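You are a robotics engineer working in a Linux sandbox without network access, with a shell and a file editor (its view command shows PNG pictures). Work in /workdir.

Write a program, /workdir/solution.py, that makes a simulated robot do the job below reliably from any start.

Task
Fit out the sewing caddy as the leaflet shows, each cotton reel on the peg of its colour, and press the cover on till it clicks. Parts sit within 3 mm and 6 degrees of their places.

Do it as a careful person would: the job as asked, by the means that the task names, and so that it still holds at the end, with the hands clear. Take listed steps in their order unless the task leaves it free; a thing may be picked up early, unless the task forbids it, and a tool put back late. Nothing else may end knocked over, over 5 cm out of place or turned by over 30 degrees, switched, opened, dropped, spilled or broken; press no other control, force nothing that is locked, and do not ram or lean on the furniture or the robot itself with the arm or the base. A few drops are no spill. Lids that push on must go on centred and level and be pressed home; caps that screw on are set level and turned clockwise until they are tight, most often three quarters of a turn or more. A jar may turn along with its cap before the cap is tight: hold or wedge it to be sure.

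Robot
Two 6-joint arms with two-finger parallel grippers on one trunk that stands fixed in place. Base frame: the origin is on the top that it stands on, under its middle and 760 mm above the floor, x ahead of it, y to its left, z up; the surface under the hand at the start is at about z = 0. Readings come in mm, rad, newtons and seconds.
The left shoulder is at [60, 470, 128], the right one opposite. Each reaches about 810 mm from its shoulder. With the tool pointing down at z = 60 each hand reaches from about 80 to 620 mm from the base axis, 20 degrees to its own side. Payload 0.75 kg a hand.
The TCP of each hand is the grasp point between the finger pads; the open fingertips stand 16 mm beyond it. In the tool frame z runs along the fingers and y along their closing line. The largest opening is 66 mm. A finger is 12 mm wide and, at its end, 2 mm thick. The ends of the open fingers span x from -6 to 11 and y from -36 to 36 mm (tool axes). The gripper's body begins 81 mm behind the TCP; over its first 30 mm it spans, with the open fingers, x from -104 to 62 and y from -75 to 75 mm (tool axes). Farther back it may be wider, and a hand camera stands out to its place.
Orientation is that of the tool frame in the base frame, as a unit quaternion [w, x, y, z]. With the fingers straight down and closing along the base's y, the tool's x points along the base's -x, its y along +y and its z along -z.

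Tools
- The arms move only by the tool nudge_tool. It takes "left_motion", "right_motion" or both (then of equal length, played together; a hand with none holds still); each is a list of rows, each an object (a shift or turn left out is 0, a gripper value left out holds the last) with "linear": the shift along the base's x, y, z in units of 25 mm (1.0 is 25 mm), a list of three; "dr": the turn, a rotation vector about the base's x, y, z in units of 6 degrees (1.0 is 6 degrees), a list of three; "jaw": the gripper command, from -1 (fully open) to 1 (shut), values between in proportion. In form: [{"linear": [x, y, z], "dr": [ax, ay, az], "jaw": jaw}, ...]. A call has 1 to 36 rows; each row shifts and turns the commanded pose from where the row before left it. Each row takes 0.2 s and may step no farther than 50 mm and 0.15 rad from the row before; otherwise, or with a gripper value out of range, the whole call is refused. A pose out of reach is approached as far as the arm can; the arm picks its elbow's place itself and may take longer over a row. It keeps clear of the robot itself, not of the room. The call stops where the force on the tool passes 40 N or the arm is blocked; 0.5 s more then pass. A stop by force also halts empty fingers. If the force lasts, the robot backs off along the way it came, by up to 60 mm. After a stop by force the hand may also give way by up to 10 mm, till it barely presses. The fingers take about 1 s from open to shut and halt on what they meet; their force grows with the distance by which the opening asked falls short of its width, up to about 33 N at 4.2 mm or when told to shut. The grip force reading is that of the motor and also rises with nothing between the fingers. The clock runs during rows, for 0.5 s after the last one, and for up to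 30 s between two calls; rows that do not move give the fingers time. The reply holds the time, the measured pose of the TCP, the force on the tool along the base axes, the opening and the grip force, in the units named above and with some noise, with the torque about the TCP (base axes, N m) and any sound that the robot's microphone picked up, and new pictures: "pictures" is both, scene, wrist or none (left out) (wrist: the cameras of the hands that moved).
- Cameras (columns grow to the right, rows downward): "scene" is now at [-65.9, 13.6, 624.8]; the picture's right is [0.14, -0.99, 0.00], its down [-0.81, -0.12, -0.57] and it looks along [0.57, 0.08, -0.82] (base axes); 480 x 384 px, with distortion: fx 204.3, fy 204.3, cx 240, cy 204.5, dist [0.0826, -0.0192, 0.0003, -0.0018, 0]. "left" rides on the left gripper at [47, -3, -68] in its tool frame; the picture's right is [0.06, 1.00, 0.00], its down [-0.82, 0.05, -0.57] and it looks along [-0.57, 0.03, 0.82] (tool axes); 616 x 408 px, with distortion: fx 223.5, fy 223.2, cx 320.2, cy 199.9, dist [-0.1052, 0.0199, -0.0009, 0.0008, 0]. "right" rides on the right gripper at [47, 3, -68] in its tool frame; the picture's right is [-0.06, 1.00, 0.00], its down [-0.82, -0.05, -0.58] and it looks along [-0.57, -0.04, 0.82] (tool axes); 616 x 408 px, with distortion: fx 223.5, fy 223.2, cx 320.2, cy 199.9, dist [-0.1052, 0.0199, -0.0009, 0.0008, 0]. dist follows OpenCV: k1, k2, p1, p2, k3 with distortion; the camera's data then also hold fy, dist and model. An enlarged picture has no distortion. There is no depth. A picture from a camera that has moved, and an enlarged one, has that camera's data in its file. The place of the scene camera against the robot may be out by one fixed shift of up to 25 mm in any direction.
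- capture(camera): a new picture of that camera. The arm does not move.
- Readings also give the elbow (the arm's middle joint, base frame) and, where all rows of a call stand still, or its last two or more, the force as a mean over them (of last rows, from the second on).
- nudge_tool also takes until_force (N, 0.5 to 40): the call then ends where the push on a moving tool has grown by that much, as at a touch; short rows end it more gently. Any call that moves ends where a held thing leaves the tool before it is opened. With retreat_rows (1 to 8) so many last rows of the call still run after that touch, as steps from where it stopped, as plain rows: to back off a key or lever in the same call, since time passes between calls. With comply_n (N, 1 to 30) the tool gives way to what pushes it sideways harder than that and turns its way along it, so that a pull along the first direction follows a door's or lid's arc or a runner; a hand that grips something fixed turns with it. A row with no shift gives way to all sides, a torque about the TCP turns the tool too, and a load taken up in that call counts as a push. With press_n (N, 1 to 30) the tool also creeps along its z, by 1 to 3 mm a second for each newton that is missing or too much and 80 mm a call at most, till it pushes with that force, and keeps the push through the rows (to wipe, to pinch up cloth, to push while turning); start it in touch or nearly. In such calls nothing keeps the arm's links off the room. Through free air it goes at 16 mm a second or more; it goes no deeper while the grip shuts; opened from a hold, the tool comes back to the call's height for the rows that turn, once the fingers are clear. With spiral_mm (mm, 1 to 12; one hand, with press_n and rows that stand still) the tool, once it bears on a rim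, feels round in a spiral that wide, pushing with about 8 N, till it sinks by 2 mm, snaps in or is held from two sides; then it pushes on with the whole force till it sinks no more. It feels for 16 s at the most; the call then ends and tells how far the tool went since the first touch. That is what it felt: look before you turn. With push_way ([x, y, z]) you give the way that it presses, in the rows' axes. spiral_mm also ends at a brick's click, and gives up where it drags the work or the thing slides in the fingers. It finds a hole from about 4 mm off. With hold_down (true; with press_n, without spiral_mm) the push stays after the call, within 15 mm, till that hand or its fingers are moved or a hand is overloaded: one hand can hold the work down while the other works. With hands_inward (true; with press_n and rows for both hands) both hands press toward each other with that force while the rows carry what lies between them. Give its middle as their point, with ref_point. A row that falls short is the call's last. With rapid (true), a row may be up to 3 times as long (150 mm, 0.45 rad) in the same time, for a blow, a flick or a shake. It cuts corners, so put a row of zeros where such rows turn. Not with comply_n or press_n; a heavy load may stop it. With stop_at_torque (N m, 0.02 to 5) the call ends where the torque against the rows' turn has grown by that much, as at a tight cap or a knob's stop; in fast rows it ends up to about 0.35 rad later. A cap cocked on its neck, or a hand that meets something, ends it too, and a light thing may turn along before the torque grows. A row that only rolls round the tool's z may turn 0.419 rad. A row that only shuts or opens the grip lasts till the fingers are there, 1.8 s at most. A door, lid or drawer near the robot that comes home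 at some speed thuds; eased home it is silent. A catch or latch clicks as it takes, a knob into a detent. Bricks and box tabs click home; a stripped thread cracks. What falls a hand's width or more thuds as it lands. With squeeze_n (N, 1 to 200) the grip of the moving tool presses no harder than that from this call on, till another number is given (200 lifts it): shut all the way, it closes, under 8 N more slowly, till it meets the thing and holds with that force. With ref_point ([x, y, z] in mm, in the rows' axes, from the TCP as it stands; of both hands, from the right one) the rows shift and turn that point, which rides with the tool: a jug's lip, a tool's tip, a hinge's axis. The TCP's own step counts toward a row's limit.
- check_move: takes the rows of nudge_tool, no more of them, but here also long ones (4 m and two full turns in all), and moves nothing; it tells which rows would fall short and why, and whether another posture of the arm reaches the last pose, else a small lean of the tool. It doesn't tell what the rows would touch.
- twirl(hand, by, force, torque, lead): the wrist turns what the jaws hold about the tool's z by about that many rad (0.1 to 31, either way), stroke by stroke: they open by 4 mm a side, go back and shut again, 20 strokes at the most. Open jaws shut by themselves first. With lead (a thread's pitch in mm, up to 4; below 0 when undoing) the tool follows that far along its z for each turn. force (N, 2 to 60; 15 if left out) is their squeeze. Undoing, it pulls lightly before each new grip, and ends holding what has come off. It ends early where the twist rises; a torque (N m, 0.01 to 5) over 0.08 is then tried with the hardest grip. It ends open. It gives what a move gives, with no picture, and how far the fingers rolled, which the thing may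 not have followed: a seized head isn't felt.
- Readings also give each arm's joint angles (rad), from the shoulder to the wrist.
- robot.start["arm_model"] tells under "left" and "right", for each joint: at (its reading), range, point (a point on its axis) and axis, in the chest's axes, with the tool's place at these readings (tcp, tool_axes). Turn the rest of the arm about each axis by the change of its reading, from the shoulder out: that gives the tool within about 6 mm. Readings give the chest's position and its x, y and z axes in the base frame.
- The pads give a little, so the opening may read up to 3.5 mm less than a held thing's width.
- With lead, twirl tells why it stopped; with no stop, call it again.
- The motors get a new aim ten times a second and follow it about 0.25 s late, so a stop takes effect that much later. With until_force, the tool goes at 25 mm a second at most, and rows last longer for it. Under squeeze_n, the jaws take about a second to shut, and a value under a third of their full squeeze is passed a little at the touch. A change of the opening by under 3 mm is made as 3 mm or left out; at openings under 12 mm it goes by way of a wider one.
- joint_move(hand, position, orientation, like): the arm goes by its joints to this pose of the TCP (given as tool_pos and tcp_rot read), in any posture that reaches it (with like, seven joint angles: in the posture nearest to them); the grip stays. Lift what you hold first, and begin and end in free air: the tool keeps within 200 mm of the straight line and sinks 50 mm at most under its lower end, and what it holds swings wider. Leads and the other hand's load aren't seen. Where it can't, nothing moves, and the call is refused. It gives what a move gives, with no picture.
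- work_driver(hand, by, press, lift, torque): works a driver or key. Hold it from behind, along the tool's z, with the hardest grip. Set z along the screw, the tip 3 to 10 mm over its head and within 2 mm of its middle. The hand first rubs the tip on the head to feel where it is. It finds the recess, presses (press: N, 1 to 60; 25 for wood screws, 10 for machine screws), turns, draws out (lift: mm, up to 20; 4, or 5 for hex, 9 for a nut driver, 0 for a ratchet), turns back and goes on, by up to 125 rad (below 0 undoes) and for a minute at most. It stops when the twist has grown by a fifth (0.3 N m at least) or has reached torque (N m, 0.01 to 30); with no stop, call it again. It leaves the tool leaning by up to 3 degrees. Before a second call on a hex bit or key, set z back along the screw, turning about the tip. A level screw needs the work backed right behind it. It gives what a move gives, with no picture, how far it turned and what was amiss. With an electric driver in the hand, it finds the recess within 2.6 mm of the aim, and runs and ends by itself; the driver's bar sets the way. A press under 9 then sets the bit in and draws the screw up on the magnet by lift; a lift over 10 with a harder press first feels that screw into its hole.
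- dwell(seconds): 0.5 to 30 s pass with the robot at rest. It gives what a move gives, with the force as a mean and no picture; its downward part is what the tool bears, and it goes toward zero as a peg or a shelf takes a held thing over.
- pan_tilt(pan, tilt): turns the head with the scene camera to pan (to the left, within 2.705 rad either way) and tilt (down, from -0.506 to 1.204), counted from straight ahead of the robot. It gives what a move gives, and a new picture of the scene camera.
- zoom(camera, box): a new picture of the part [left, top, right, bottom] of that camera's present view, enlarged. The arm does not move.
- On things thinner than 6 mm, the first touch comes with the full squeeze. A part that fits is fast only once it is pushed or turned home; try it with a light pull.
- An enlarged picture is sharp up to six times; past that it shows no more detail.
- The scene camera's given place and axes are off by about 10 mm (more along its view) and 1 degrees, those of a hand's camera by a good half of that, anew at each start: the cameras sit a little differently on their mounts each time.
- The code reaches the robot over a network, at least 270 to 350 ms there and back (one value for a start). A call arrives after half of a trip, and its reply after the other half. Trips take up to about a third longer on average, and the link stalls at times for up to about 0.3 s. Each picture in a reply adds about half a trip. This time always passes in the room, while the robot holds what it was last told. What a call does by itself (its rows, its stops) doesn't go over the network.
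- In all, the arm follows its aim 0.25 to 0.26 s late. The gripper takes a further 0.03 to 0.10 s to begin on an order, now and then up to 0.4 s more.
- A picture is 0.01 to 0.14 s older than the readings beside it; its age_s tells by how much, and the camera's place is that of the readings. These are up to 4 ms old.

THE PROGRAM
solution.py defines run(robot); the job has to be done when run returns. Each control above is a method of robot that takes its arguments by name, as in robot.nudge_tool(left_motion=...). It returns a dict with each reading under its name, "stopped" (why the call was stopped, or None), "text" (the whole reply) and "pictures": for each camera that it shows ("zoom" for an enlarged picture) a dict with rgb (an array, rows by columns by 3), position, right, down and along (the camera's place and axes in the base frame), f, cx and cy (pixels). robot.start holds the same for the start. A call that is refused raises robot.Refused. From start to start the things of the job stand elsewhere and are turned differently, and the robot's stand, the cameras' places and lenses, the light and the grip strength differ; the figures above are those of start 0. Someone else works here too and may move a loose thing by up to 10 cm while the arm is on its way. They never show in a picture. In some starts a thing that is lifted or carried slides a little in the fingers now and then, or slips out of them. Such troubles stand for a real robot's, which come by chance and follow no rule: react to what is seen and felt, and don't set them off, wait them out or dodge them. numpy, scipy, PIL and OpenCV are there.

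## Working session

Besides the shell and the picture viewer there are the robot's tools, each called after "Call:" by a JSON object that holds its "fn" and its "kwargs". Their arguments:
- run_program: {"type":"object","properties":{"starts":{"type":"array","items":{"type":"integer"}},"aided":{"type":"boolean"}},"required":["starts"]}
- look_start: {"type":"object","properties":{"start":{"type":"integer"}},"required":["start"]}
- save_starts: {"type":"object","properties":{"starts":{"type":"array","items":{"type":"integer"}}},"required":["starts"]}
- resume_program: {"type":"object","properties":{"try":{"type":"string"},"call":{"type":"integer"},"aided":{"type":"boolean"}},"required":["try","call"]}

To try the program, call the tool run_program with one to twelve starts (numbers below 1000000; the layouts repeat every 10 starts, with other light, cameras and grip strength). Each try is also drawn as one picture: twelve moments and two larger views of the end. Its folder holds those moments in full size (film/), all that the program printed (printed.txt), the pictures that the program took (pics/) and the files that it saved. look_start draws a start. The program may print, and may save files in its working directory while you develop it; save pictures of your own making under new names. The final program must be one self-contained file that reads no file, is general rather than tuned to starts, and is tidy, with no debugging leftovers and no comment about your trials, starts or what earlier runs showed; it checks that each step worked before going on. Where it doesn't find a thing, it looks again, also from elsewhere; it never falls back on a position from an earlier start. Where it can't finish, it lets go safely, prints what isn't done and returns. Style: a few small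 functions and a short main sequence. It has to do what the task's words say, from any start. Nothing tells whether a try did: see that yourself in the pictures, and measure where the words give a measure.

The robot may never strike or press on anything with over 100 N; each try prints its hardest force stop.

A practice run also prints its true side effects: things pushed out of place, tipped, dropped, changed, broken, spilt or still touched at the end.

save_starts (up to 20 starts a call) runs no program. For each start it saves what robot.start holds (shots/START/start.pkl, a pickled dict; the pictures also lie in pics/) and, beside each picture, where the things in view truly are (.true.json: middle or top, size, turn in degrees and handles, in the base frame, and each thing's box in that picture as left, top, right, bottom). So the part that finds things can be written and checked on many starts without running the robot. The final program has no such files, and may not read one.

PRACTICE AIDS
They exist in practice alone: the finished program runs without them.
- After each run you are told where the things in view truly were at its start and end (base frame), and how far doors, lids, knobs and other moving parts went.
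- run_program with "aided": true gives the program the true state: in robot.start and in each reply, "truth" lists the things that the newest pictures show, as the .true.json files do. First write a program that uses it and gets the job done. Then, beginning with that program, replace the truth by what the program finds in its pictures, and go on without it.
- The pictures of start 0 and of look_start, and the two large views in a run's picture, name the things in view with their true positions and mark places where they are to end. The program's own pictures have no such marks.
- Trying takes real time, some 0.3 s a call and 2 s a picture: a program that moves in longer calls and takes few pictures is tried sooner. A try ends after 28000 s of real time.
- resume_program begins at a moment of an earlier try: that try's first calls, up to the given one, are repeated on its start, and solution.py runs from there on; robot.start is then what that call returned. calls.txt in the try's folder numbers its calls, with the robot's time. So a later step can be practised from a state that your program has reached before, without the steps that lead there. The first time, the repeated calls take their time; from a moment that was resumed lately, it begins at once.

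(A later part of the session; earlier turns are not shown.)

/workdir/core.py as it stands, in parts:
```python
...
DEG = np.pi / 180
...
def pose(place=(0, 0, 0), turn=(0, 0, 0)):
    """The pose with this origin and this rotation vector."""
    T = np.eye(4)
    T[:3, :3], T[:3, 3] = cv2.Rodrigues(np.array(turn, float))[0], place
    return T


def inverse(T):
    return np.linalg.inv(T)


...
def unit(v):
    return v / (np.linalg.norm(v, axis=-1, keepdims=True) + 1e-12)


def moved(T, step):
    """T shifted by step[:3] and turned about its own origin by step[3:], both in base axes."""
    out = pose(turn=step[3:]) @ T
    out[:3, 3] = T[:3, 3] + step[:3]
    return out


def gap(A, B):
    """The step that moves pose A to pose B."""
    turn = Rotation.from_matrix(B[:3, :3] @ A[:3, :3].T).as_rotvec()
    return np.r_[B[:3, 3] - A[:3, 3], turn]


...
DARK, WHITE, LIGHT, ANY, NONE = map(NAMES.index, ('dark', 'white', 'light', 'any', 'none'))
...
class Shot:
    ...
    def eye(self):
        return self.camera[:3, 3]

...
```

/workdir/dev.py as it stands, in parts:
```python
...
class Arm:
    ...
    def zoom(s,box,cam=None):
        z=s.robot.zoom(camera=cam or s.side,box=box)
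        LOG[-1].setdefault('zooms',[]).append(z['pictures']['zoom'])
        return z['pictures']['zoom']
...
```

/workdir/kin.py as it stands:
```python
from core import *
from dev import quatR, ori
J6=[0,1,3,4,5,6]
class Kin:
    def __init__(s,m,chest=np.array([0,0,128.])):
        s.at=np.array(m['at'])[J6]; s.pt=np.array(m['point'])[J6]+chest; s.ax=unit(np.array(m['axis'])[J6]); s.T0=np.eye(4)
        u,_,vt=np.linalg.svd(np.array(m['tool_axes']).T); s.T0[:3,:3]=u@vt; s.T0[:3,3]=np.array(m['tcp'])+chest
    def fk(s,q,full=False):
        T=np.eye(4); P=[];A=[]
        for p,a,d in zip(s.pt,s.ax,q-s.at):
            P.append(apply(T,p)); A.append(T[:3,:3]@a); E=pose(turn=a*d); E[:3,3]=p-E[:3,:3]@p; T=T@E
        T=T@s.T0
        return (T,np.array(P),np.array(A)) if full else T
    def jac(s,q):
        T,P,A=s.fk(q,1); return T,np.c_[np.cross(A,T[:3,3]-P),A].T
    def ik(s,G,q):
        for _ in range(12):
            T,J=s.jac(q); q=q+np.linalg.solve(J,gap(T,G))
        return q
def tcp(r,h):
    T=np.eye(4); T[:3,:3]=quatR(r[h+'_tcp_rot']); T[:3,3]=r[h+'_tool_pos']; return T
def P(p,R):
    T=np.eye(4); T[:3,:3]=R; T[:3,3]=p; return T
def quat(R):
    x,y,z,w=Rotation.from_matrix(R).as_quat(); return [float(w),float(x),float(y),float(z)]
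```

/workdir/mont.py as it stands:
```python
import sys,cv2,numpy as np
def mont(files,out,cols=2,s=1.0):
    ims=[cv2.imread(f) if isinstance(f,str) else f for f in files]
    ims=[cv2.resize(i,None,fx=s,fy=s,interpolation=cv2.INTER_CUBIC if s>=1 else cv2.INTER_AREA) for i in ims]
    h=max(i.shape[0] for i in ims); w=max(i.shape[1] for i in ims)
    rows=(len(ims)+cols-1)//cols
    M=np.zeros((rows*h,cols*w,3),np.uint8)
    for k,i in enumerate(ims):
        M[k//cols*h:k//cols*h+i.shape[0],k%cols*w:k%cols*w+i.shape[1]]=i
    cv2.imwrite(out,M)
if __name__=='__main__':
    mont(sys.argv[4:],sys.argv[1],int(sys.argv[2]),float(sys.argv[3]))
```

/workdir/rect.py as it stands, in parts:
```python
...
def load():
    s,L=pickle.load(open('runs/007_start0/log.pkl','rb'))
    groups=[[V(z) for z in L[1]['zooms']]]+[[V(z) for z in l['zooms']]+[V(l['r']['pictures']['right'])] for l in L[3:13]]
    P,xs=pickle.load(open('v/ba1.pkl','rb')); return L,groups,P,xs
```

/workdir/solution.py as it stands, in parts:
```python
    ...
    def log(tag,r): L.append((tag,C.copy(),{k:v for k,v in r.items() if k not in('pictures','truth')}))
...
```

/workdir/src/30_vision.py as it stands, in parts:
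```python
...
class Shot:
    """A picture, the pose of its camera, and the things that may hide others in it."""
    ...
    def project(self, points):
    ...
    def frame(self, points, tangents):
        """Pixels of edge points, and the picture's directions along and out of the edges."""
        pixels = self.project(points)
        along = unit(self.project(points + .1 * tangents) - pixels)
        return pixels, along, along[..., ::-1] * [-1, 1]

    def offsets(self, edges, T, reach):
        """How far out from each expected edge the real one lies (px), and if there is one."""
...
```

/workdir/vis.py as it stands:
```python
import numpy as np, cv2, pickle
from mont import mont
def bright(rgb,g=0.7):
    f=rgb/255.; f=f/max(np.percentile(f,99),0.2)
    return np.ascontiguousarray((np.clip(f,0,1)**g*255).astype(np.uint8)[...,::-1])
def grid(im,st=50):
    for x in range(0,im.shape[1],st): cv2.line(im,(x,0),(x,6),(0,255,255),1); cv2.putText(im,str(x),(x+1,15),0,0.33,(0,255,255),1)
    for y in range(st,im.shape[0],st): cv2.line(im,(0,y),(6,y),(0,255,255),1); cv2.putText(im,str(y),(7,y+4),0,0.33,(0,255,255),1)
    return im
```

```bash
cd /workdir && cat > t5.py <<'E'
from kin import *
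import pickle,sys
np.set_printoptions(precision=1,suppress=True,linewidth=190,formatter={'float':lambda x:'%5.1f'%x})
m,L=pickle.load(open(sys.argv[1]+'/log.pkl','rb')); K=Kin(m['left']); qp=None
for i,(tag,C,r) in enumerate(L):
    T=tcp(r,'left'); q0=np.array(r['left_joint angles'])[J6]; q=K.ik(T,q0); qc=K.ik(C,q0)
    if qp is None: qp=q
    if int(sys.argv[2])<=i<int(sys.argv[3]): print(tag[:6],'%.0f'%r['clock'],C[:3,3]-L[0][1][:3,3],gap(C,T)[:3],'q',(q-qp)*1e3,'e',(qc-q)*1e3)
E
python t5.py runs/009_start0 0 50
```

```text
jm 2 [  0.0   0.0   0.0] [  0.6   2.6  -2.9] q [  0.0   0.0   0.0   0.0   0.0   0.0] e [  6.5  -3.4  -2.6  -4.1  -6.9  -3.0]
dwell 4 [  0.0   0.0   0.0] [  0.6   2.0  -3.7] q [  1.3   0.8   2.2  -1.0  -4.9  -1.1] e [  5.2  -4.1  -4.8  -3.1  -2.0  -1.9]
dwell 5 [  0.0   0.0   0.0] [  0.5   2.0  -4.0] q [  1.0   1.7   1.6   0.1  -3.5  -1.7] e [  5.5  -5.1  -4.3  -4.2  -3.4  -1.3]
dwell 6 [  0.0   0.0   0.0] [  0.4   1.9  -4.1] q [  1.4   1.8   1.8  -0.0  -3.8  -1.3] e [  5.1  -5.2  -4.5  -4.1  -3.0  -1.7]
dwell 8 [  0.0   0.0   0.0] [  0.2   1.9  -4.4] q [  1.8   1.5   3.2  -0.2  -4.9  -0.8] e [  4.7  -4.9  -5.8  -3.9  -2.0  -2.2]
dwell 9 [  0.0   0.0   0.0] [  0.2   1.9  -4.6] q [  1.6   1.7   3.6   0.2  -5.4  -2.9] e [  4.8  -5.1  -6.3  -4.3  -1.5  -0.1]
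dwell 10 [  0.0   0.0   0.0] [ -0.1   1.8  -5.1] q [  2.4   1.6   5.4  -0.1  -7.1  -2.0] e [  4.0  -5.0  -8.1  -4.0   0.2  -1.0]
still 12 [  0.0   0.0   0.0] [ -0.2   1.8  -5.3] q [  3.6   2.0   5.4  -2.5  -6.5  -0.1] e [  2.9  -5.4  -8.1  -1.6  -0.3  -2.9]
still 13 [  0.0   0.0   0.0] [ -0.3   1.8  -5.5] q [  3.8   1.9   6.2  -2.6  -7.2   0.2] e [  2.6  -5.3  -8.9  -1.5   0.4  -3.1]
still 14 [  0.0   0.0   0.0] [ -0.3   1.8  -5.6] q [  3.8   1.9   6.5  -2.6  -7.6   0.2] e [  2.6  -5.3  -9.2  -1.5   0.7  -3.1]
step2 15 [  0.0   0.0   1.5] [ -0.3   2.0  -7.2] q [  4.0   3.0   4.9  -3.6  -4.4   0.6] e [  2.5  -7.0 -11.9  -0.4   2.4  -3.6]
step2 16 [  0.0   0.0   3.0] [ -1.3   2.9  -9.2] q [  4.2   2.7   5.6  -2.8   1.7   1.3] e [  2.3  -7.3 -16.8  -1.3   1.2  -4.5]
step2 17 [  0.0   0.0   4.5] [ -1.7   3.4 -10.6] q [  4.0   3.3   3.6  -2.3   7.7  -0.8] e [  2.5  -8.4 -19.2  -1.7   0.2  -2.4]
step2 18 [  0.0   0.0   6.0] [ -1.8   3.7 -11.2] q [  3.7   1.9   2.3  -2.2  10.4  -1.2] e [  2.8  -7.6 -22.2  -1.7   2.4  -2.1]
step2 19 [  0.0   0.0   7.5] [ -1.6   3.2 -10.8] q [  4.6   1.7  -3.5  -3.5  14.6   0.1] e [  1.9  -7.9 -20.8  -0.4   3.0  -3.4]
step2 20 [  0.0   0.0   9.0] [ -1.2   2.9 -10.4] q [  4.3   2.5 -10.8  -3.3  21.2  -0.4] e [  2.2  -9.2 -17.9  -0.6   1.4  -3.0]
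step2 22 [  0.0   0.0  10.5] [ -1.1   2.8 -10.1] q [  4.2   2.2 -16.5  -3.3  27.1  -0.5] e [  2.3  -9.4 -16.6  -0.6   0.3  -2.9]
step2 23 [  0.0   0.0  12.0] [ -1.2   3.0 -10.8] q [  3.6   2.2 -19.6  -2.1  32.0  -1.5] e [  2.9  -9.9 -18.0  -1.8   0.4  -2.0]
step2 24 [  0.0   0.0  13.5] [ -1.1   2.7 -10.5] q [  3.9   2.5 -26.0  -2.1  38.1  -1.3] e [  2.6 -10.6 -16.1  -1.7  -0.8  -2.3]
step2 25 [  0.0   0.0  15.0] [ -1.0   2.7 -10.8] q [  3.2   3.3 -31.5  -0.9  44.4  -2.4] e [  3.3 -11.8 -15.2  -2.9  -2.2  -1.3]
step2 26 [  0.0   0.0  13.5] [ -0.7   2.2  -9.0] q [  3.3   2.3 -30.2  -0.8  39.5  -3.1] e [  3.1 -10.4 -11.9  -3.0  -2.2  -0.5]
step2 27 [  0.0   0.0  12.0] [ -0.6   1.9  -7.4] q [  3.6   3.2 -31.7  -0.9  40.0  -2.8] e [  2.8 -10.9  -5.9  -2.9  -7.6  -0.8]
step2 28 [  0.0   0.0  10.5] [  0.2   0.9  -6.3] q [  4.1   3.9 -29.8  -2.1  31.4  -1.9] e [  2.4 -11.1  -3.3  -1.7  -3.9  -1.5]
step2 30 [  0.0   0.0   9.0] [  0.3   0.8  -5.1] q [  3.5   2.7 -26.7  -0.8  26.5  -3.7] e [  3.0  -9.4  -2.0  -3.1  -3.9   0.3]
step2 31 [  0.0   0.0   7.5] [ -0.4   1.4  -7.1] q [  4.5   2.8 -15.8  -2.4  18.4  -1.3] e [  1.9  -9.1  -8.5  -1.6  -0.7  -2.0]
step2 32 [  0.0   0.0   6.0] [ -0.1   1.0  -5.5] q [  4.0   2.7 -15.3  -1.1  15.1  -3.0] e [  2.4  -8.4  -4.7  -2.9  -2.3  -0.2]
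step2 33 [  0.0   0.0   4.5] [ -0.5   1.3  -6.5] q [  4.9   3.7  -8.7  -2.4  10.1  -1.7] e [  1.6  -8.9  -6.9  -1.6  -2.3  -1.4]
step2 34 [  0.0   0.0   3.0] [ -0.3   1.0  -5.1] q [  4.5   3.3  -7.4  -1.3   6.5  -2.4] e [  2.0  -7.9  -3.9  -2.8  -3.6  -0.7]
step2 35 [  0.0   0.0   1.5] [  0.0   0.7  -4.6] q [  5.3   3.1  -2.9  -3.6  -1.2  -0.8] e [  1.2  -7.1  -4.0  -0.4  -0.7  -2.2]
step2 36 [  0.0   0.0   0.0] [ -0.5   0.8  -4.8] q [  6.2   2.6   3.4  -4.0  -7.1   0.2] e [  0.3  -6.0  -6.1  -0.1   0.2  -3.2]
step2 38 [  0.0   0.0  -1.5] [ -0.2   1.0  -4.5] q [  5.2   3.2   6.7  -3.6 -11.0  -0.8] e [  1.3  -6.0  -5.1  -0.5  -0.8  -2.1]
step2 39 [  0.0   0.0  -3.0] [ -0.6   1.2  -5.1] q [  5.2   4.0  12.5  -2.7 -15.7  -1.0] e [  1.2  -6.0  -6.6  -1.5  -0.9  -1.8]
step2 40 [  0.0   0.0  -4.5] [ -0.6   1.4  -5.0] q [  4.9   4.2  16.9  -2.6 -20.4  -1.3] e [  1.6  -5.5  -6.9  -1.6  -1.2  -1.4]
step2 41 [  0.0   0.0  -6.0] [ -0.4   1.0  -3.8] q [  4.5   4.3  18.4  -1.1 -24.4  -4.0] e [  2.0  -5.0  -4.2  -3.1  -2.0   1.3]
step2 42 [  0.0   0.0  -7.5] [ -0.6   1.3  -3.6] q [  4.4   3.8  23.4  -1.1 -28.9  -4.0] e [  2.0  -3.7  -5.0  -3.1  -2.4   1.4]
step2 43 [  0.0   0.0  -9.0] [ -0.5   1.0  -4.1] q [  4.7   5.8  27.6  -1.2 -35.2  -3.6] e [  1.7  -5.0  -5.1  -3.0  -1.0   1.1]
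step2 44 [  0.0   0.0 -10.5] [ -0.5   0.9  -3.9] q [  5.4   5.8  32.4  -2.5 -41.8  -2.5] e [  1.1  -4.2  -5.9  -1.8   0.7   0.0]
step2 45 [  0.0   0.0 -12.0] [ -0.3   1.0  -3.9] q [  4.8   6.8  36.3  -2.3 -46.6  -3.1] e [  1.7  -4.4  -5.6  -2.0   0.7   0.7]
step2 46 [  0.0   0.0 -13.5] [ -0.5   0.7  -3.8] q [  5.7   8.0  39.5  -2.7 -51.1  -2.0] e [  0.8  -4.7  -4.9  -1.7   0.2  -0.3]
step2 48 [  0.0   0.0 -15.0] [ -0.7   1.0  -4.0] q [  5.2   8.8  43.8  -1.5 -54.5  -3.0] e [  1.3  -4.7  -5.1  -2.9  -1.2   0.7]
step2 49 [  0.0   0.0 -13.5] [ -1.1   1.7  -5.8] q [  5.3   8.0  45.4  -2.6 -52.4  -2.4] e [  1.2  -4.7 -10.7  -1.8   1.6   0.1]
step2 50 [  0.0   0.0 -12.0] [ -1.5   2.6  -7.4] q [  4.6   7.4  45.3  -2.3 -47.5  -3.2] e [  1.8  -5.0 -14.7  -2.1   1.6   0.8]
step2 51 [  0.0   0.0 -10.5] [ -2.4   3.0  -9.3] q [  5.5   8.6  43.9  -1.7 -40.7  -1.8] e [  1.0  -7.0 -17.3  -2.7  -0.3  -0.7]
step2 52 [  0.0   0.0  -9.0] [ -2.5   3.1 -10.5] q [  6.5   8.5  42.8  -4.0 -38.6   0.0] e [ -0.0  -7.6 -20.4  -0.3   2.5  -2.6]
step2 53 [  0.0   0.0  -7.5] [ -2.1   2.8 -10.7] q [  5.2   8.7  38.3  -1.5 -35.3  -2.2] e [  1.3  -8.7 -19.9  -2.7   4.0  -0.4]
step2 54 [  0.0   0.0  -6.0] [ -2.2   3.1 -11.2] q [  6.3   9.2  33.5  -4.9 -27.5   0.0] e [  0.2  -9.9 -19.3   0.7   1.0  -2.7]
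step2 55 [  0.0   0.0  -4.5] [ -2.2   3.6 -11.6] q [  4.3   9.4  28.8  -1.8 -19.3  -4.9] e [  2.1 -10.8 -18.8  -2.4  -2.3   2.1]
step2 56 [  0.0   0.0  -3.0] [ -2.1   3.2 -11.7] q [  5.4   8.8  25.3  -3.5 -17.0  -1.4] e [  1.0 -10.8 -19.4  -0.7   0.3  -1.4]
step2 58 [  0.0   0.0  -1.5] [ -2.0   2.8 -11.8] q [  5.9   9.2  20.0  -3.6 -12.1  -1.0] e [  0.6 -12.0 -18.4  -0.5   0.4  -1.9]
step2 59 [  0.0   0.0   0.0] [ -2.0   2.7 -12.0] q [  6.1   8.8  16.1  -3.7  -7.8  -0.9] e [  0.4 -12.2 -18.8  -0.4   1.0  -2.1]
```

```bash
cd /workdir && python t5.py runs/009_start0 50 130 | cut -c1-8,9-200 | awk 'NR<=40 && NR%2==0 || NR>40'
```

```text
step0 61 [  3.0   0.0   0.0] [ -3.7   1.0  -7.8] q [  6.1   8.3   4.5  -3.5  -4.9  -1.8] e [ -6.0  -5.6 -14.6   1.9  -0.6  -8.3]
step0 63 [  6.0   0.0   0.0] [ -3.4   1.7  -8.1] q [ -2.7  14.4  -2.5   1.0  -2.2 -13.9] e [ -3.6  -5.6 -15.2  -0.1  -2.0  -3.4]
step0 66 [  9.0   0.0   0.0] [ -3.8   2.1  -8.2] q [ -8.8  18.8  -7.6   3.2  -1.4 -20.7] e [ -3.7  -3.8 -17.8   0.1  -1.2  -3.6]
step0 68 [ 12.0   0.0   0.0] [ -3.9   1.7  -8.8] q [-14.2  26.0 -14.7   5.1  -1.6 -26.6] e [ -4.6  -4.8 -18.5   0.5   0.5  -4.6]
step0 70 [ 15.0   0.0   0.0] [ -3.5   2.2  -8.7] q [-22.0  31.8 -22.3   7.9   0.2 -35.3] e [ -2.9  -4.3 -18.8   0.1   0.3  -2.7]
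step0 72 [ 12.0   0.0   0.0] [ -0.2   2.0  -8.4] q [-21.9  31.7 -22.9   6.9  -1.0 -34.8] e [  3.1 -10.5 -10.3  -1.3  -0.1   3.6]
step0 75 [  9.0   0.0   0.0] [  1.5   1.1  -8.8] q [-17.7  31.5 -21.2   5.4  -2.4 -30.2] e [  5.1 -16.5  -4.2  -2.1  -0.3   5.9]
step0 77 [  6.0   0.0   0.0] [  1.7   0.5 -10.6] q [-10.4  29.6 -13.4   1.7  -5.7 -21.7] e [  4.1 -20.8  -4.4  -0.9   1.6   4.5]
step0 79 [  3.0   0.0   0.0] [  1.1   1.1 -12.8] q [ -4.7  26.7  -4.0   1.5  -3.8 -15.2] e [  4.8 -24.0  -6.1  -3.1  -1.7   5.0]
step0 81 [  0.0   0.0   0.0] [  1.9   0.9 -13.2] q [  0.2  22.9   2.1  -0.3  -6.1  -9.6] e [  6.3 -26.3  -4.7  -3.8  -0.7   6.7]
step0 84 [ -3.0   0.0   0.0] [  2.4  -0.1 -11.9] q [  7.1  17.2   5.8  -2.7  -8.5  -1.9] e [  5.8 -26.6  -1.1  -3.8   0.3   6.2]
step0 86 [ -6.0   0.0   0.0] [  2.5   0.6 -11.1] q [ 12.9   9.6  12.4  -6.3  -6.7   2.2] e [  6.6 -25.0  -0.4  -2.8  -2.7   9.4]
step0 88 [ -9.0   0.0   0.0] [  2.7   0.8 -10.8] q [ 18.6   3.4  19.1  -8.3  -7.1   8.6] e [  7.5 -24.7   0.1  -3.4  -3.4  10.4]
step0 90 [-12.0   0.0   0.0] [  1.9   1.3 -12.6] q [ 25.8  -3.2  33.0 -10.3 -12.3  19.2] e [  7.0 -23.9  -6.7  -3.9   0.7   7.3]
step0 92 [-15.0   0.0   0.0] [  1.8   0.3 -12.1] q [ 34.5  -8.0  37.6 -14.0 -13.8  26.4] e [  5.0 -24.9  -4.4  -2.8   1.2   7.6]
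step0 95 [-12.0   0.0   0.0] [ -1.3   0.5 -12.0] q [ 34.4  -8.8  38.2 -14.0 -13.7  26.3] e [ -1.6 -18.3 -12.0  -0.3   2.1   0.2]
step0 97 [ -9.0   0.0   0.0] [ -3.7   1.1 -11.7] q [ 32.3  -9.2  37.7 -13.7 -12.6  26.8] e [ -6.2 -12.0 -18.5   2.0   2.1  -7.8]
step0 99 [ -6.0   0.0   0.0] [ -4.1   1.7  -9.8] q [ 25.1  -8.5  31.0 -10.0  -9.7  17.5] e [ -5.6  -6.9 -19.0   0.9   0.4  -5.9]
step0 101 [ -3.0   0.0   0.0] [ -4.3   2.8  -8.8] q [ 17.2  -8.9  29.0  -7.3 -12.0   8.7] e [ -4.2  -0.5 -24.3   0.7   3.8  -4.4]
step0 104 [  0.0   0.0   0.0] [ -4.9   2.6  -8.8] q [ 12.1  -3.5  22.4  -5.1 -10.7   1.1] e [ -5.6   0.1 -25.1   1.0   3.8  -4.1]
big 105 [  0.0   0.0 -50.0] [ -2.5   0.9  -1.5] q [  8.8  30.8 127.8  -2.8 -160.3  -2.3] e [ -2.3  -0.2  -2.4  -2.6  -8.5   1.8]
dwell 106 [  0.0   0.0 -50.0] [ -2.3   0.8  -2.9] q [  8.5  32.7 130.1  -2.7 -164.7  -2.6] e [ -2.1  -2.1  -4.8  -2.7  -4.2   2.1]
dwell 108 [  0.0   0.0 -50.0] [ -2.3   0.9  -3.2] q [  8.4  32.8 131.1  -2.6 -165.7  -2.8] e [ -1.9  -2.2  -5.7  -2.8  -3.1   2.3]
dwell 109 [  0.0   0.0 -50.0] [ -2.5   1.2  -3.6] q [  8.3  32.1 133.5  -2.6 -167.3  -2.8] e [ -1.8  -1.4  -8.1  -2.8  -1.5   2.3]
dwell 111 [  0.0   0.0 -50.0] [ -2.5   1.3  -3.8] q [  8.3  31.9 134.4  -3.0 -168.2  -0.8] e [ -1.8  -1.3  -9.0  -2.4  -0.7   0.3]
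dwell5 117 [  0.0   0.0 -50.0] [ -2.4   2.0  -4.5] q [  7.4  32.6 135.2  -3.9 -166.8  -0.4] e [ -1.0  -2.0  -9.8  -1.5  -2.0  -0.1]
big 118 [  0.0   0.0   0.0] [ -1.1   1.8 -17.0] q [  4.9  21.9  14.4  -1.6  -8.4  -6.3] e [  1.6 -25.3 -17.0  -2.5   1.5   3.4]
dwell 120 [  0.0   0.0   0.0] [ -1.2   2.0 -15.7] q [  4.7  20.5  11.8  -1.5  -4.3  -6.5] e [  1.7 -23.8 -14.4  -2.6  -2.5   3.5]
dwell 121 [  0.0   0.0   0.0] [ -1.0   1.9 -15.2] q [  5.1  19.7  11.4  -3.0  -5.1  -3.9] e [  1.4 -23.1 -14.0  -1.1  -1.8   0.9]
dwell 122 [  0.0   0.0   0.0] [ -0.8   1.6 -15.0] q [  5.2  20.8   9.4  -3.0  -4.2  -3.8] e [  1.3 -24.2 -12.0  -1.1  -2.7   0.8]
dwell 124 [  0.0   0.0   0.0] [ -0.7   1.6 -14.6] q [  4.5  19.2  10.5  -1.8  -6.4  -4.8] e [  2.0 -22.6 -13.2  -2.3  -0.4   1.9]
dwell5 130 [  0.0   0.0   0.0] [ -0.6   1.3 -13.0] q [  5.8  17.3   8.3  -4.2  -5.8  -2.8] e [  0.7 -20.7 -10.9   0.1  -1.1  -0.1]
big 131 [  0.0   0.0 -50.0] [ -1.5   2.1  -1.5] q [  6.4  29.2 130.1  -5.8 -162.2   0.4] e [  0.1   1.4  -4.7   0.4  -6.7  -0.9]
dwell 133 [  0.0   0.0 -50.0] [ -1.2   2.0  -2.4] q [  5.9  30.9 131.1  -5.7 -164.9  -0.2] e [  0.6  -0.3  -5.7   0.3  -4.0  -0.3]
dwell 134 [  0.0   0.0 -50.0] [ -1.3   2.1  -2.7] q [  6.0  30.7 132.3  -5.7 -166.0  -0.1] e [  0.5  -0.1  -7.0   0.3  -2.9  -0.4]
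dwell 135 [  0.0   0.0 -50.0] [ -1.4   2.1  -2.9] q [  6.2  30.7 133.0  -5.8 -166.7   0.2] e [  0.3  -0.1  -7.7   0.4  -2.2  -0.7]
dwell 137 [  0.0   0.0 -50.0] [ -1.6   2.0  -2.9] q [  6.2  31.7 131.2  -4.5 -163.7  -1.4] e [  0.3  -1.1  -5.8  -0.9  -5.2   0.9]
dwell5 143 [  0.0   0.0 -50.0] [ -1.9   2.3  -4.1] q [  5.8  32.3 134.3  -3.0 -165.9  -3.3] e [  0.7  -1.7  -8.9  -2.4  -2.9   2.8]
big 144 [  0.0   0.0   0.0] [ -1.4   2.0 -18.6] q [  6.2  22.4  19.0  -4.2 -12.2  -3.3] e [  0.3 -25.8 -21.6   0.1   5.4   0.3]
dwell 146 [  0.0   0.0   0.0] [ -1.5   1.9 -17.8] q [  6.6  22.0  16.8  -4.3  -9.6  -2.9] e [ -0.1 -25.4 -19.4   0.2   2.8  -0.1]
dwell 147 [  0.0   0.0   0.0] [ -1.4   1.7 -17.3] q [  7.3  21.3  16.3  -5.9 -10.4   0.2] e [ -0.8 -24.7 -18.9   1.8   3.5  -3.2]
dwell 148 [  0.0   0.0   0.0] [ -1.4   1.6 -17.1] q [  6.9  19.7  18.2  -4.6 -13.6  -1.4] e [ -0.5 -23.1 -20.8   0.6   6.8  -1.6]
dwell 150 [  0.0   0.0   0.0] [ -1.3   1.5 -16.7] q [  6.9  20.0  16.5  -4.6 -12.2  -1.5] e [ -0.4 -23.3 -19.2   0.5   5.4  -1.5]
dwell5 156 [  0.0   0.0   0.0] [ -1.2   1.1 -15.0] q [  7.8  19.2  12.1  -5.9  -8.8  -0.2] e [ -1.4 -22.6 -14.7   1.8   1.9  -2.8]
big 157 [  0.0   0.0 -50.0] [ -1.2   0.8  -3.6] q [  7.8  35.0 129.9  -6.1 -167.7   0.1] e [ -1.3  -4.4  -4.5   0.7  -1.1  -0.6]
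dwell 159 [  0.0   0.0 -50.0] [ -1.2   0.8  -4.1] q [  6.8  35.0 131.8  -3.5 -170.6  -2.0] e [ -0.3  -4.4  -6.5  -1.9   1.7   1.5]
dwell 160 [  0.0   0.0 -50.0] [ -1.3   0.9  -4.5] q [  7.8  35.5 132.5  -6.1 -170.8   0.2] e [ -1.3  -4.9  -7.1   0.7   1.9  -0.7]
dwell 162 [  0.0   0.0 -50.0] [ -1.5   1.0  -4.8] q [  8.1  35.1 134.0  -6.3 -171.9   0.5] e [ -1.6  -4.5  -8.6   0.9   3.0  -1.0]
dwell 163 [  0.0   0.0 -50.0] [ -1.6   1.1  -5.1] q [  7.5  36.0 133.5  -4.5 -170.4  -2.7] e [ -1.0  -5.4  -8.1  -0.9   1.5   2.2]
dwell5 169 [  0.0   0.0 -50.0] [ -1.8   1.4  -5.8] q [  6.9  36.4 134.9  -3.2 -170.5  -3.9] e [ -0.4  -5.8  -9.5  -2.2   1.7   3.4]
big 170 [  0.0   0.0   0.0] [ -1.3   1.5 -18.0] q [  7.3  22.5  17.2  -5.6 -12.3  -1.7] e [ -0.8 -25.9 -19.8   1.5   5.4  -1.2]
dwell 172 [  0.0   0.0   0.0] [ -1.2   1.5 -16.9] q [  7.1  22.0  14.0  -5.5  -8.7  -2.0] e [ -0.6 -25.4 -16.6   1.4   1.8  -0.9]
dwell 173 [  0.0   0.0   0.0] [ -1.1   1.4 -16.4] q [  6.6  20.4  14.9  -4.5 -11.1  -1.8] e [ -0.2 -23.8 -17.6   0.4   4.2  -1.2]
dwell 175 [  0.0   0.0   0.0] [ -1.1   1.4 -16.2] q [  6.6  20.3  14.4  -4.5 -10.4  -1.8] e [ -0.2 -23.7 -17.0   0.4   3.6  -1.2]
dwell 176 [  0.0   0.0   0.0] [ -1.0   1.3 -15.8] q [  6.6  20.6  12.7  -4.5  -9.0  -1.8] e [ -0.1 -24.0 -15.4   0.4   2.2  -1.1]
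dwell5 182 [  0.0   0.0   0.0] [ -1.1   1.0 -14.5] q [  6.8  18.9  11.0  -3.6  -8.3  -1.9] e [ -0.4 -22.3 -13.6  -0.5   1.4  -1.0]
```

```bash
cd /workdir && cat > t6.py <<'E'
from tools import *
from kin import *
from scipy.optimize import least_squares
out=pickle.load(open('v/armdata.pkl','rb'))
U=np.array([1,1,1,DEG,DEG,DEG]); res={}
for run,(m,DD) in out.items():
  for h in ('left','right'):
    D=[d for d in DD if d['side']==h]; K=Kin(m[h])
    Q=np.array([np.array(d['r'][h+'_joint angles'])[J6] for d in D])
    M=np.array([inverse(tcp(d['r'],h))@d['read'] for d in D])
    M0=M[0].copy(); M0[:3,3]=M[:,:3,3].mean(0); M0[:3,:3]=Rotation.from_matrix(M[:,:3,:3]).mean().as_matrix()
    Q=np.array([K.ik(d['read']@inverse(M0),q) for q,d in zip(Q,D)])
    def f(z):
        r=[gap(pose(z[:3])@K.fk(q+z[9:15]*DEG)@moved(M0,z[3:9]*U),d['true'])/U*[1,1,1,4,4,4] for q,d in zip(Q,D)]
        return np.r_[np.ravel(r),z*.1*np.r_[[1]*6,[5]*3,[1]*6]]
    s=least_squares(f,np.zeros(15)); z=s.x; sd=np.sqrt(np.diag(np.linalg.inv(s.jac.T@s.jac)))*.5
    print(run,h,'M0',M0[:3,3],'base',z[:3],'mount',z[3:9],'off',z[9:],'\n   sd',sd)
    res[run,h]=(M0,z,moved(M0,z[3:9]*U))
pickle.dump(res,open('v/mounts.pkl','wb'))
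ims=[]
for run in out:
    st,L=pickle.load(open(f'runs/{run}/log.pkl','rb'))
    for h in ('left','right'):
        d=[d for d in L if d['side']==h and 'zooms' in d][0]; w=d['r'][h+'_gripper_width']
        sh=Shot(d['zooms'][0],res[run,h][2]); im=bright(sh.rgb,.5)
        for sy in (1,-1):
            for x in (-2,3.5,9):
                u=sh.project(np.array([x,sy*w/2,16.])); cv2.circle(im,tuple(np.round(u).astype(int)),2,(0,0,255),-1)
        ims.append(im[:250])
mont(ims,'v/a.png',2,1.0)
E
python t6.py
```

```text
008_start0 left M0 [ 46.8  -3.1 -68.3] base [ 3.3 -0.3 -0.9] mount [-0.6 -0.4 -0.9  0.4  0.  -0. ] off [ 0.8  0.1 -0.  -2.1  0.6  1.3] 
   sd [0.4 0.3 0.6 0.1 0.8 0.4 0.  0.  1.  0.  0.1 0.1 0.  0.1 1. ]
008_start0 right M0 [ 47.2   3.  -68.1] base [-3.9  4.7 -0.8] mount [  3.8  -3.8 -13.8   0.1   0.2   0. ] off [ 1.3  0.2 -0.2 -4.8 -0.8 -2.6] 
   sd [0.4 0.3 0.6 0.1 0.9 0.3 0.  0.  1.  0.  0.1 0.1 0.  0.1 1. ]
008_start15 left M0 [ 47.1  -3.2 -68.3] base [ 4.5 -1.3 -2.7] mount [-6.7  3.3  7.  -0.3  0.3 -0.1] off [ 1.1  0.2 -0.9 -2.6  1.9  0.2] 
   sd [0.4 0.3 0.6 0.1 0.7 0.3 0.  0.  1.  0.  0.1 0.1 0.  0.1 1. ]
008_start15 right M0 [ 45.4   3.  -65.5] base [ 0.1 -2.7 -1.6] mount [  6.7  -1.3 -16.7   0.4  -0.2   0. ] off [-0.7  0.  -0.3  2.3  0.3 -1.3] 
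   sd [0.4 0.3 0.6 0.1 0.9 0.3 0.  0.  1.  0.  0.1 0.1 0.  0.1 1. ]
```

View /workdir/v/a.png

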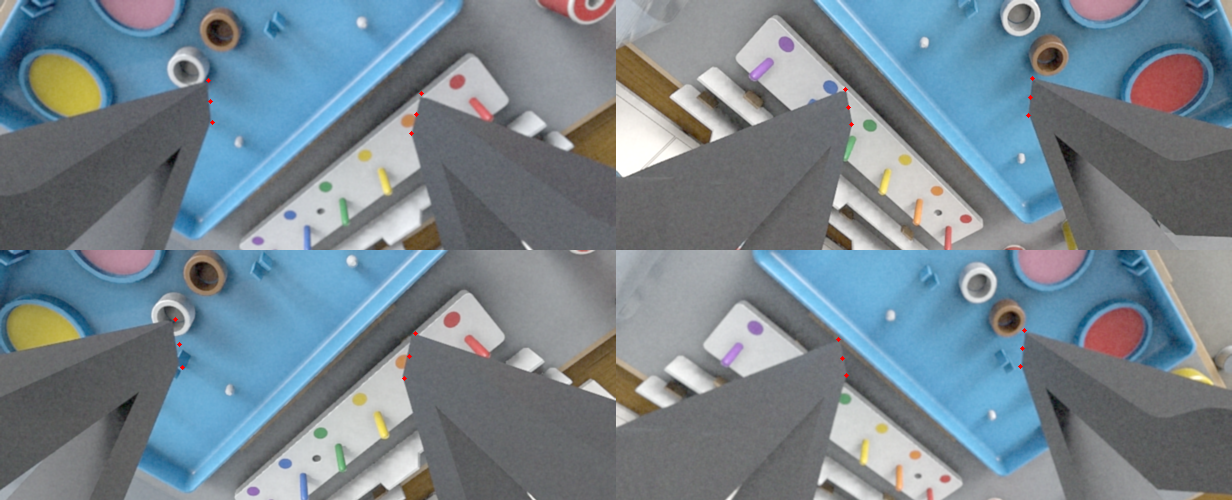

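```bash
cd /workdir && cat > t7.py <<'E'
from tools import *
from scipy.optimize import least_squares
res=pickle.load(open('v/mounts.pkl','rb')); U=np.array([1,1,1,DEG,DEG,DEG])
P0=dict(xa=9,xb=-2,w0=0,t0=1.5,xA=13,tA=14,xC=-9,vC=.5,zt=16); K=list(P0)
def lines(P,w):
    out=[]
    for s in (1,-1):
        m=np.array([1,s,1]); h=w/2+P['w0']
        a0,a1=np.array([P['xa'],h+P['t0'],P['zt']])*m,np.array([P['xA'],h+P['tA'],-10])*m
        b0,b1=np.array([P['xb'],h,P['zt']])*m,np.array([P['xa'],h,P['zt']])*m
        c0,c1=np.array([P['xC'],h+P['vC'],-10])*m,b0
        for p,q,ts in ((a0,a1,np.linspace(.08,.8,25)),(b0,b1,np.linspace(.2,.8,8)),(c0,c1,np.linspace(-.5,.9,30))):
            out+=[(*(p+(q-p)*t),*(unit(q-p)*s)) for t in ts]
    o=np.array(out); return o[:,:3],o[:,3:],np.full(len(o),DARK)
data=[]
for gi,(run,h) in enumerate(res):
    st,L=pickle.load(open(f'runs/{run}/log.pkl','rb'))
    for d in L:
        if d['side']==h and 'zooms' in d and d['r'][h+'_gripper_width']>10: data.append((gi,Shot(d['zooms'][0],res[run,h][2]),d['r'][h+'_gripper_width']))
M=[v[2] for v in res.values()]
z=np.r_[list(P0.values()),np.zeros(24)].astype(float); I=np.eye(4)
def setc(z):
    for gi,sh,w in data: sh.camera=moved(M[gi],z[9+6*gi:15+6*gi]*U)
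    return dict(zip(K,z))
P=setc(z); e=lines(P,50); o,ok,out=data[0][1].offsets(e,I,10); o2,ok2,_=data[0][1].offsets((e[0],-e[1],e[2]),I,10); print(ok.mean(),ok2.mean()); sg=1 if ok.mean()>ok2.mean() else -1
for reach in (20,12,6,3,2):
    P=setc(z); obs=[]
    for gi,sh,w in data:
        e=lines(P,w); o,ok,out=sh.offsets((e[0],sg*e[1],e[2]),I,reach); obs.append((sh.project(e[0])+o[:,None]*out,ok))
    def f(z):
        P=setc(z); r=[]
        for (gi,sh,w),(u,ok) in zip(data,obs):
            e=lines(P,w); px,_,out=sh.frame(e[0],e[1]); r.append(((u-px)*out).sum(1)[ok])
        return np.r_[np.concatenate(r),z[9:]*np.tile([3,1,3,20,20,1],4),(z[:9]-list(P0.values()))*.05]
    s=least_squares(f,z,loss='soft_l1',f_scale=max(reach/6,.5),max_nfev=12); z=s.x; print(reach,len(s.fun),np.median(abs(s.fun)))
print({k:round(v,2) for k,v in zip(K,z)}); print(z[9:].reshape(4,6))
P=setc(z); ims=[]
for gi,sh,w in data[::3][:6]:
    im=bright(sh.rgb,.5)
    for u in sh.project(lines(P,w)[0]): cv2.circle(im,tuple(np.round(u*8).astype(int)),8,(0,0,255),-1,cv2.LINE_AA,3)
    ims.append(im[:330])
mont(ims,'v/a.png',2,1.0)
E
python t7.py
```

```text
0.2857142857142857 0.873015873015873
20 1960 0.8339373195194671
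12 1875 0.3102205973211964
6 1764 0.14628414089792136
3 1709 0.12969255771793572
2 1697 0.12552872460434225
{'xa': np.float64(8.51), 'xb': np.float64(-1.43), 'w0': np.float64(-0.09), 't0': np.float64(2.0), 'xA': np.float64(13.66), 'tA': np.float64(13.23), 'xC': np.float64(-10.74), 'vC': np.float64(2.62), 'zt': np.float64(15.58)}
[[ 0.02 -0.16  0.49 -0.04  0.02 -0.43]
 [-0.01  0.41 -0.29  0.11 -0.02  0.36]
 [-0.11  0.5  -0.04 -0.13 -0.01  0.04]
 [ 0.1  -0.41  0.02  0.01  0.01 -0.27]]
```

View /workdir/v/a.png

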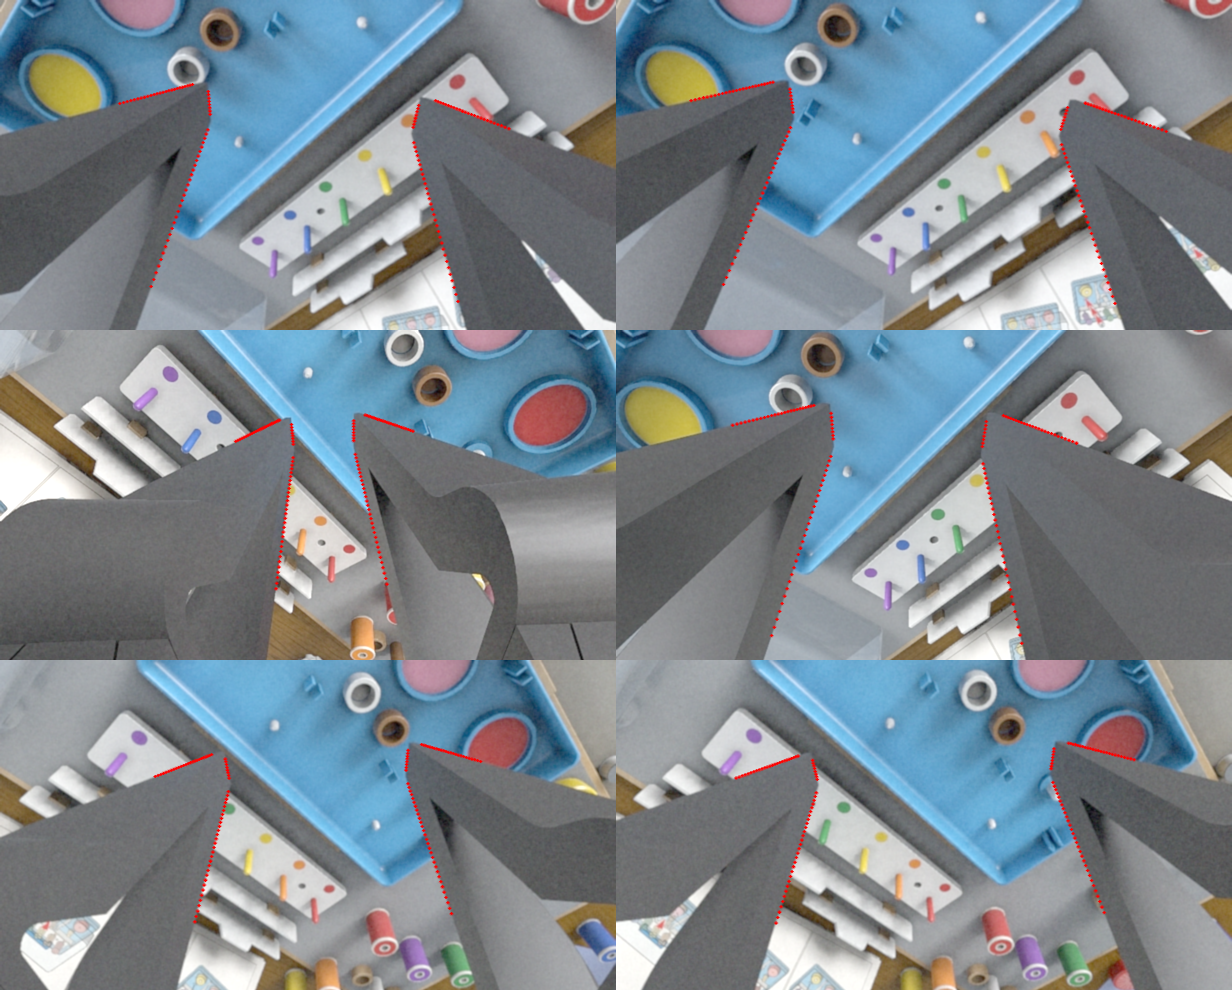

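```bash
cd /workdir
python -c "
from tools import *
ims=[]
for f in sorted(glob.glob('runs/006_start0/pics/*zoom.png')+glob.glob('runs/007_start0/pics/*zoom.png')):
    im=cv2.resize(bright(cv2.imread(f)[...,::-1]),(176,117),interpolation=cv2.INTER_AREA); cv2.putText(im,f[7]+':'+f[-12:-9],(2,12),0,.45,(0,255,255),1); ims.append(im)
mont(ims,'v/a.png',7,1.0)"
```

```text
(no output)
```

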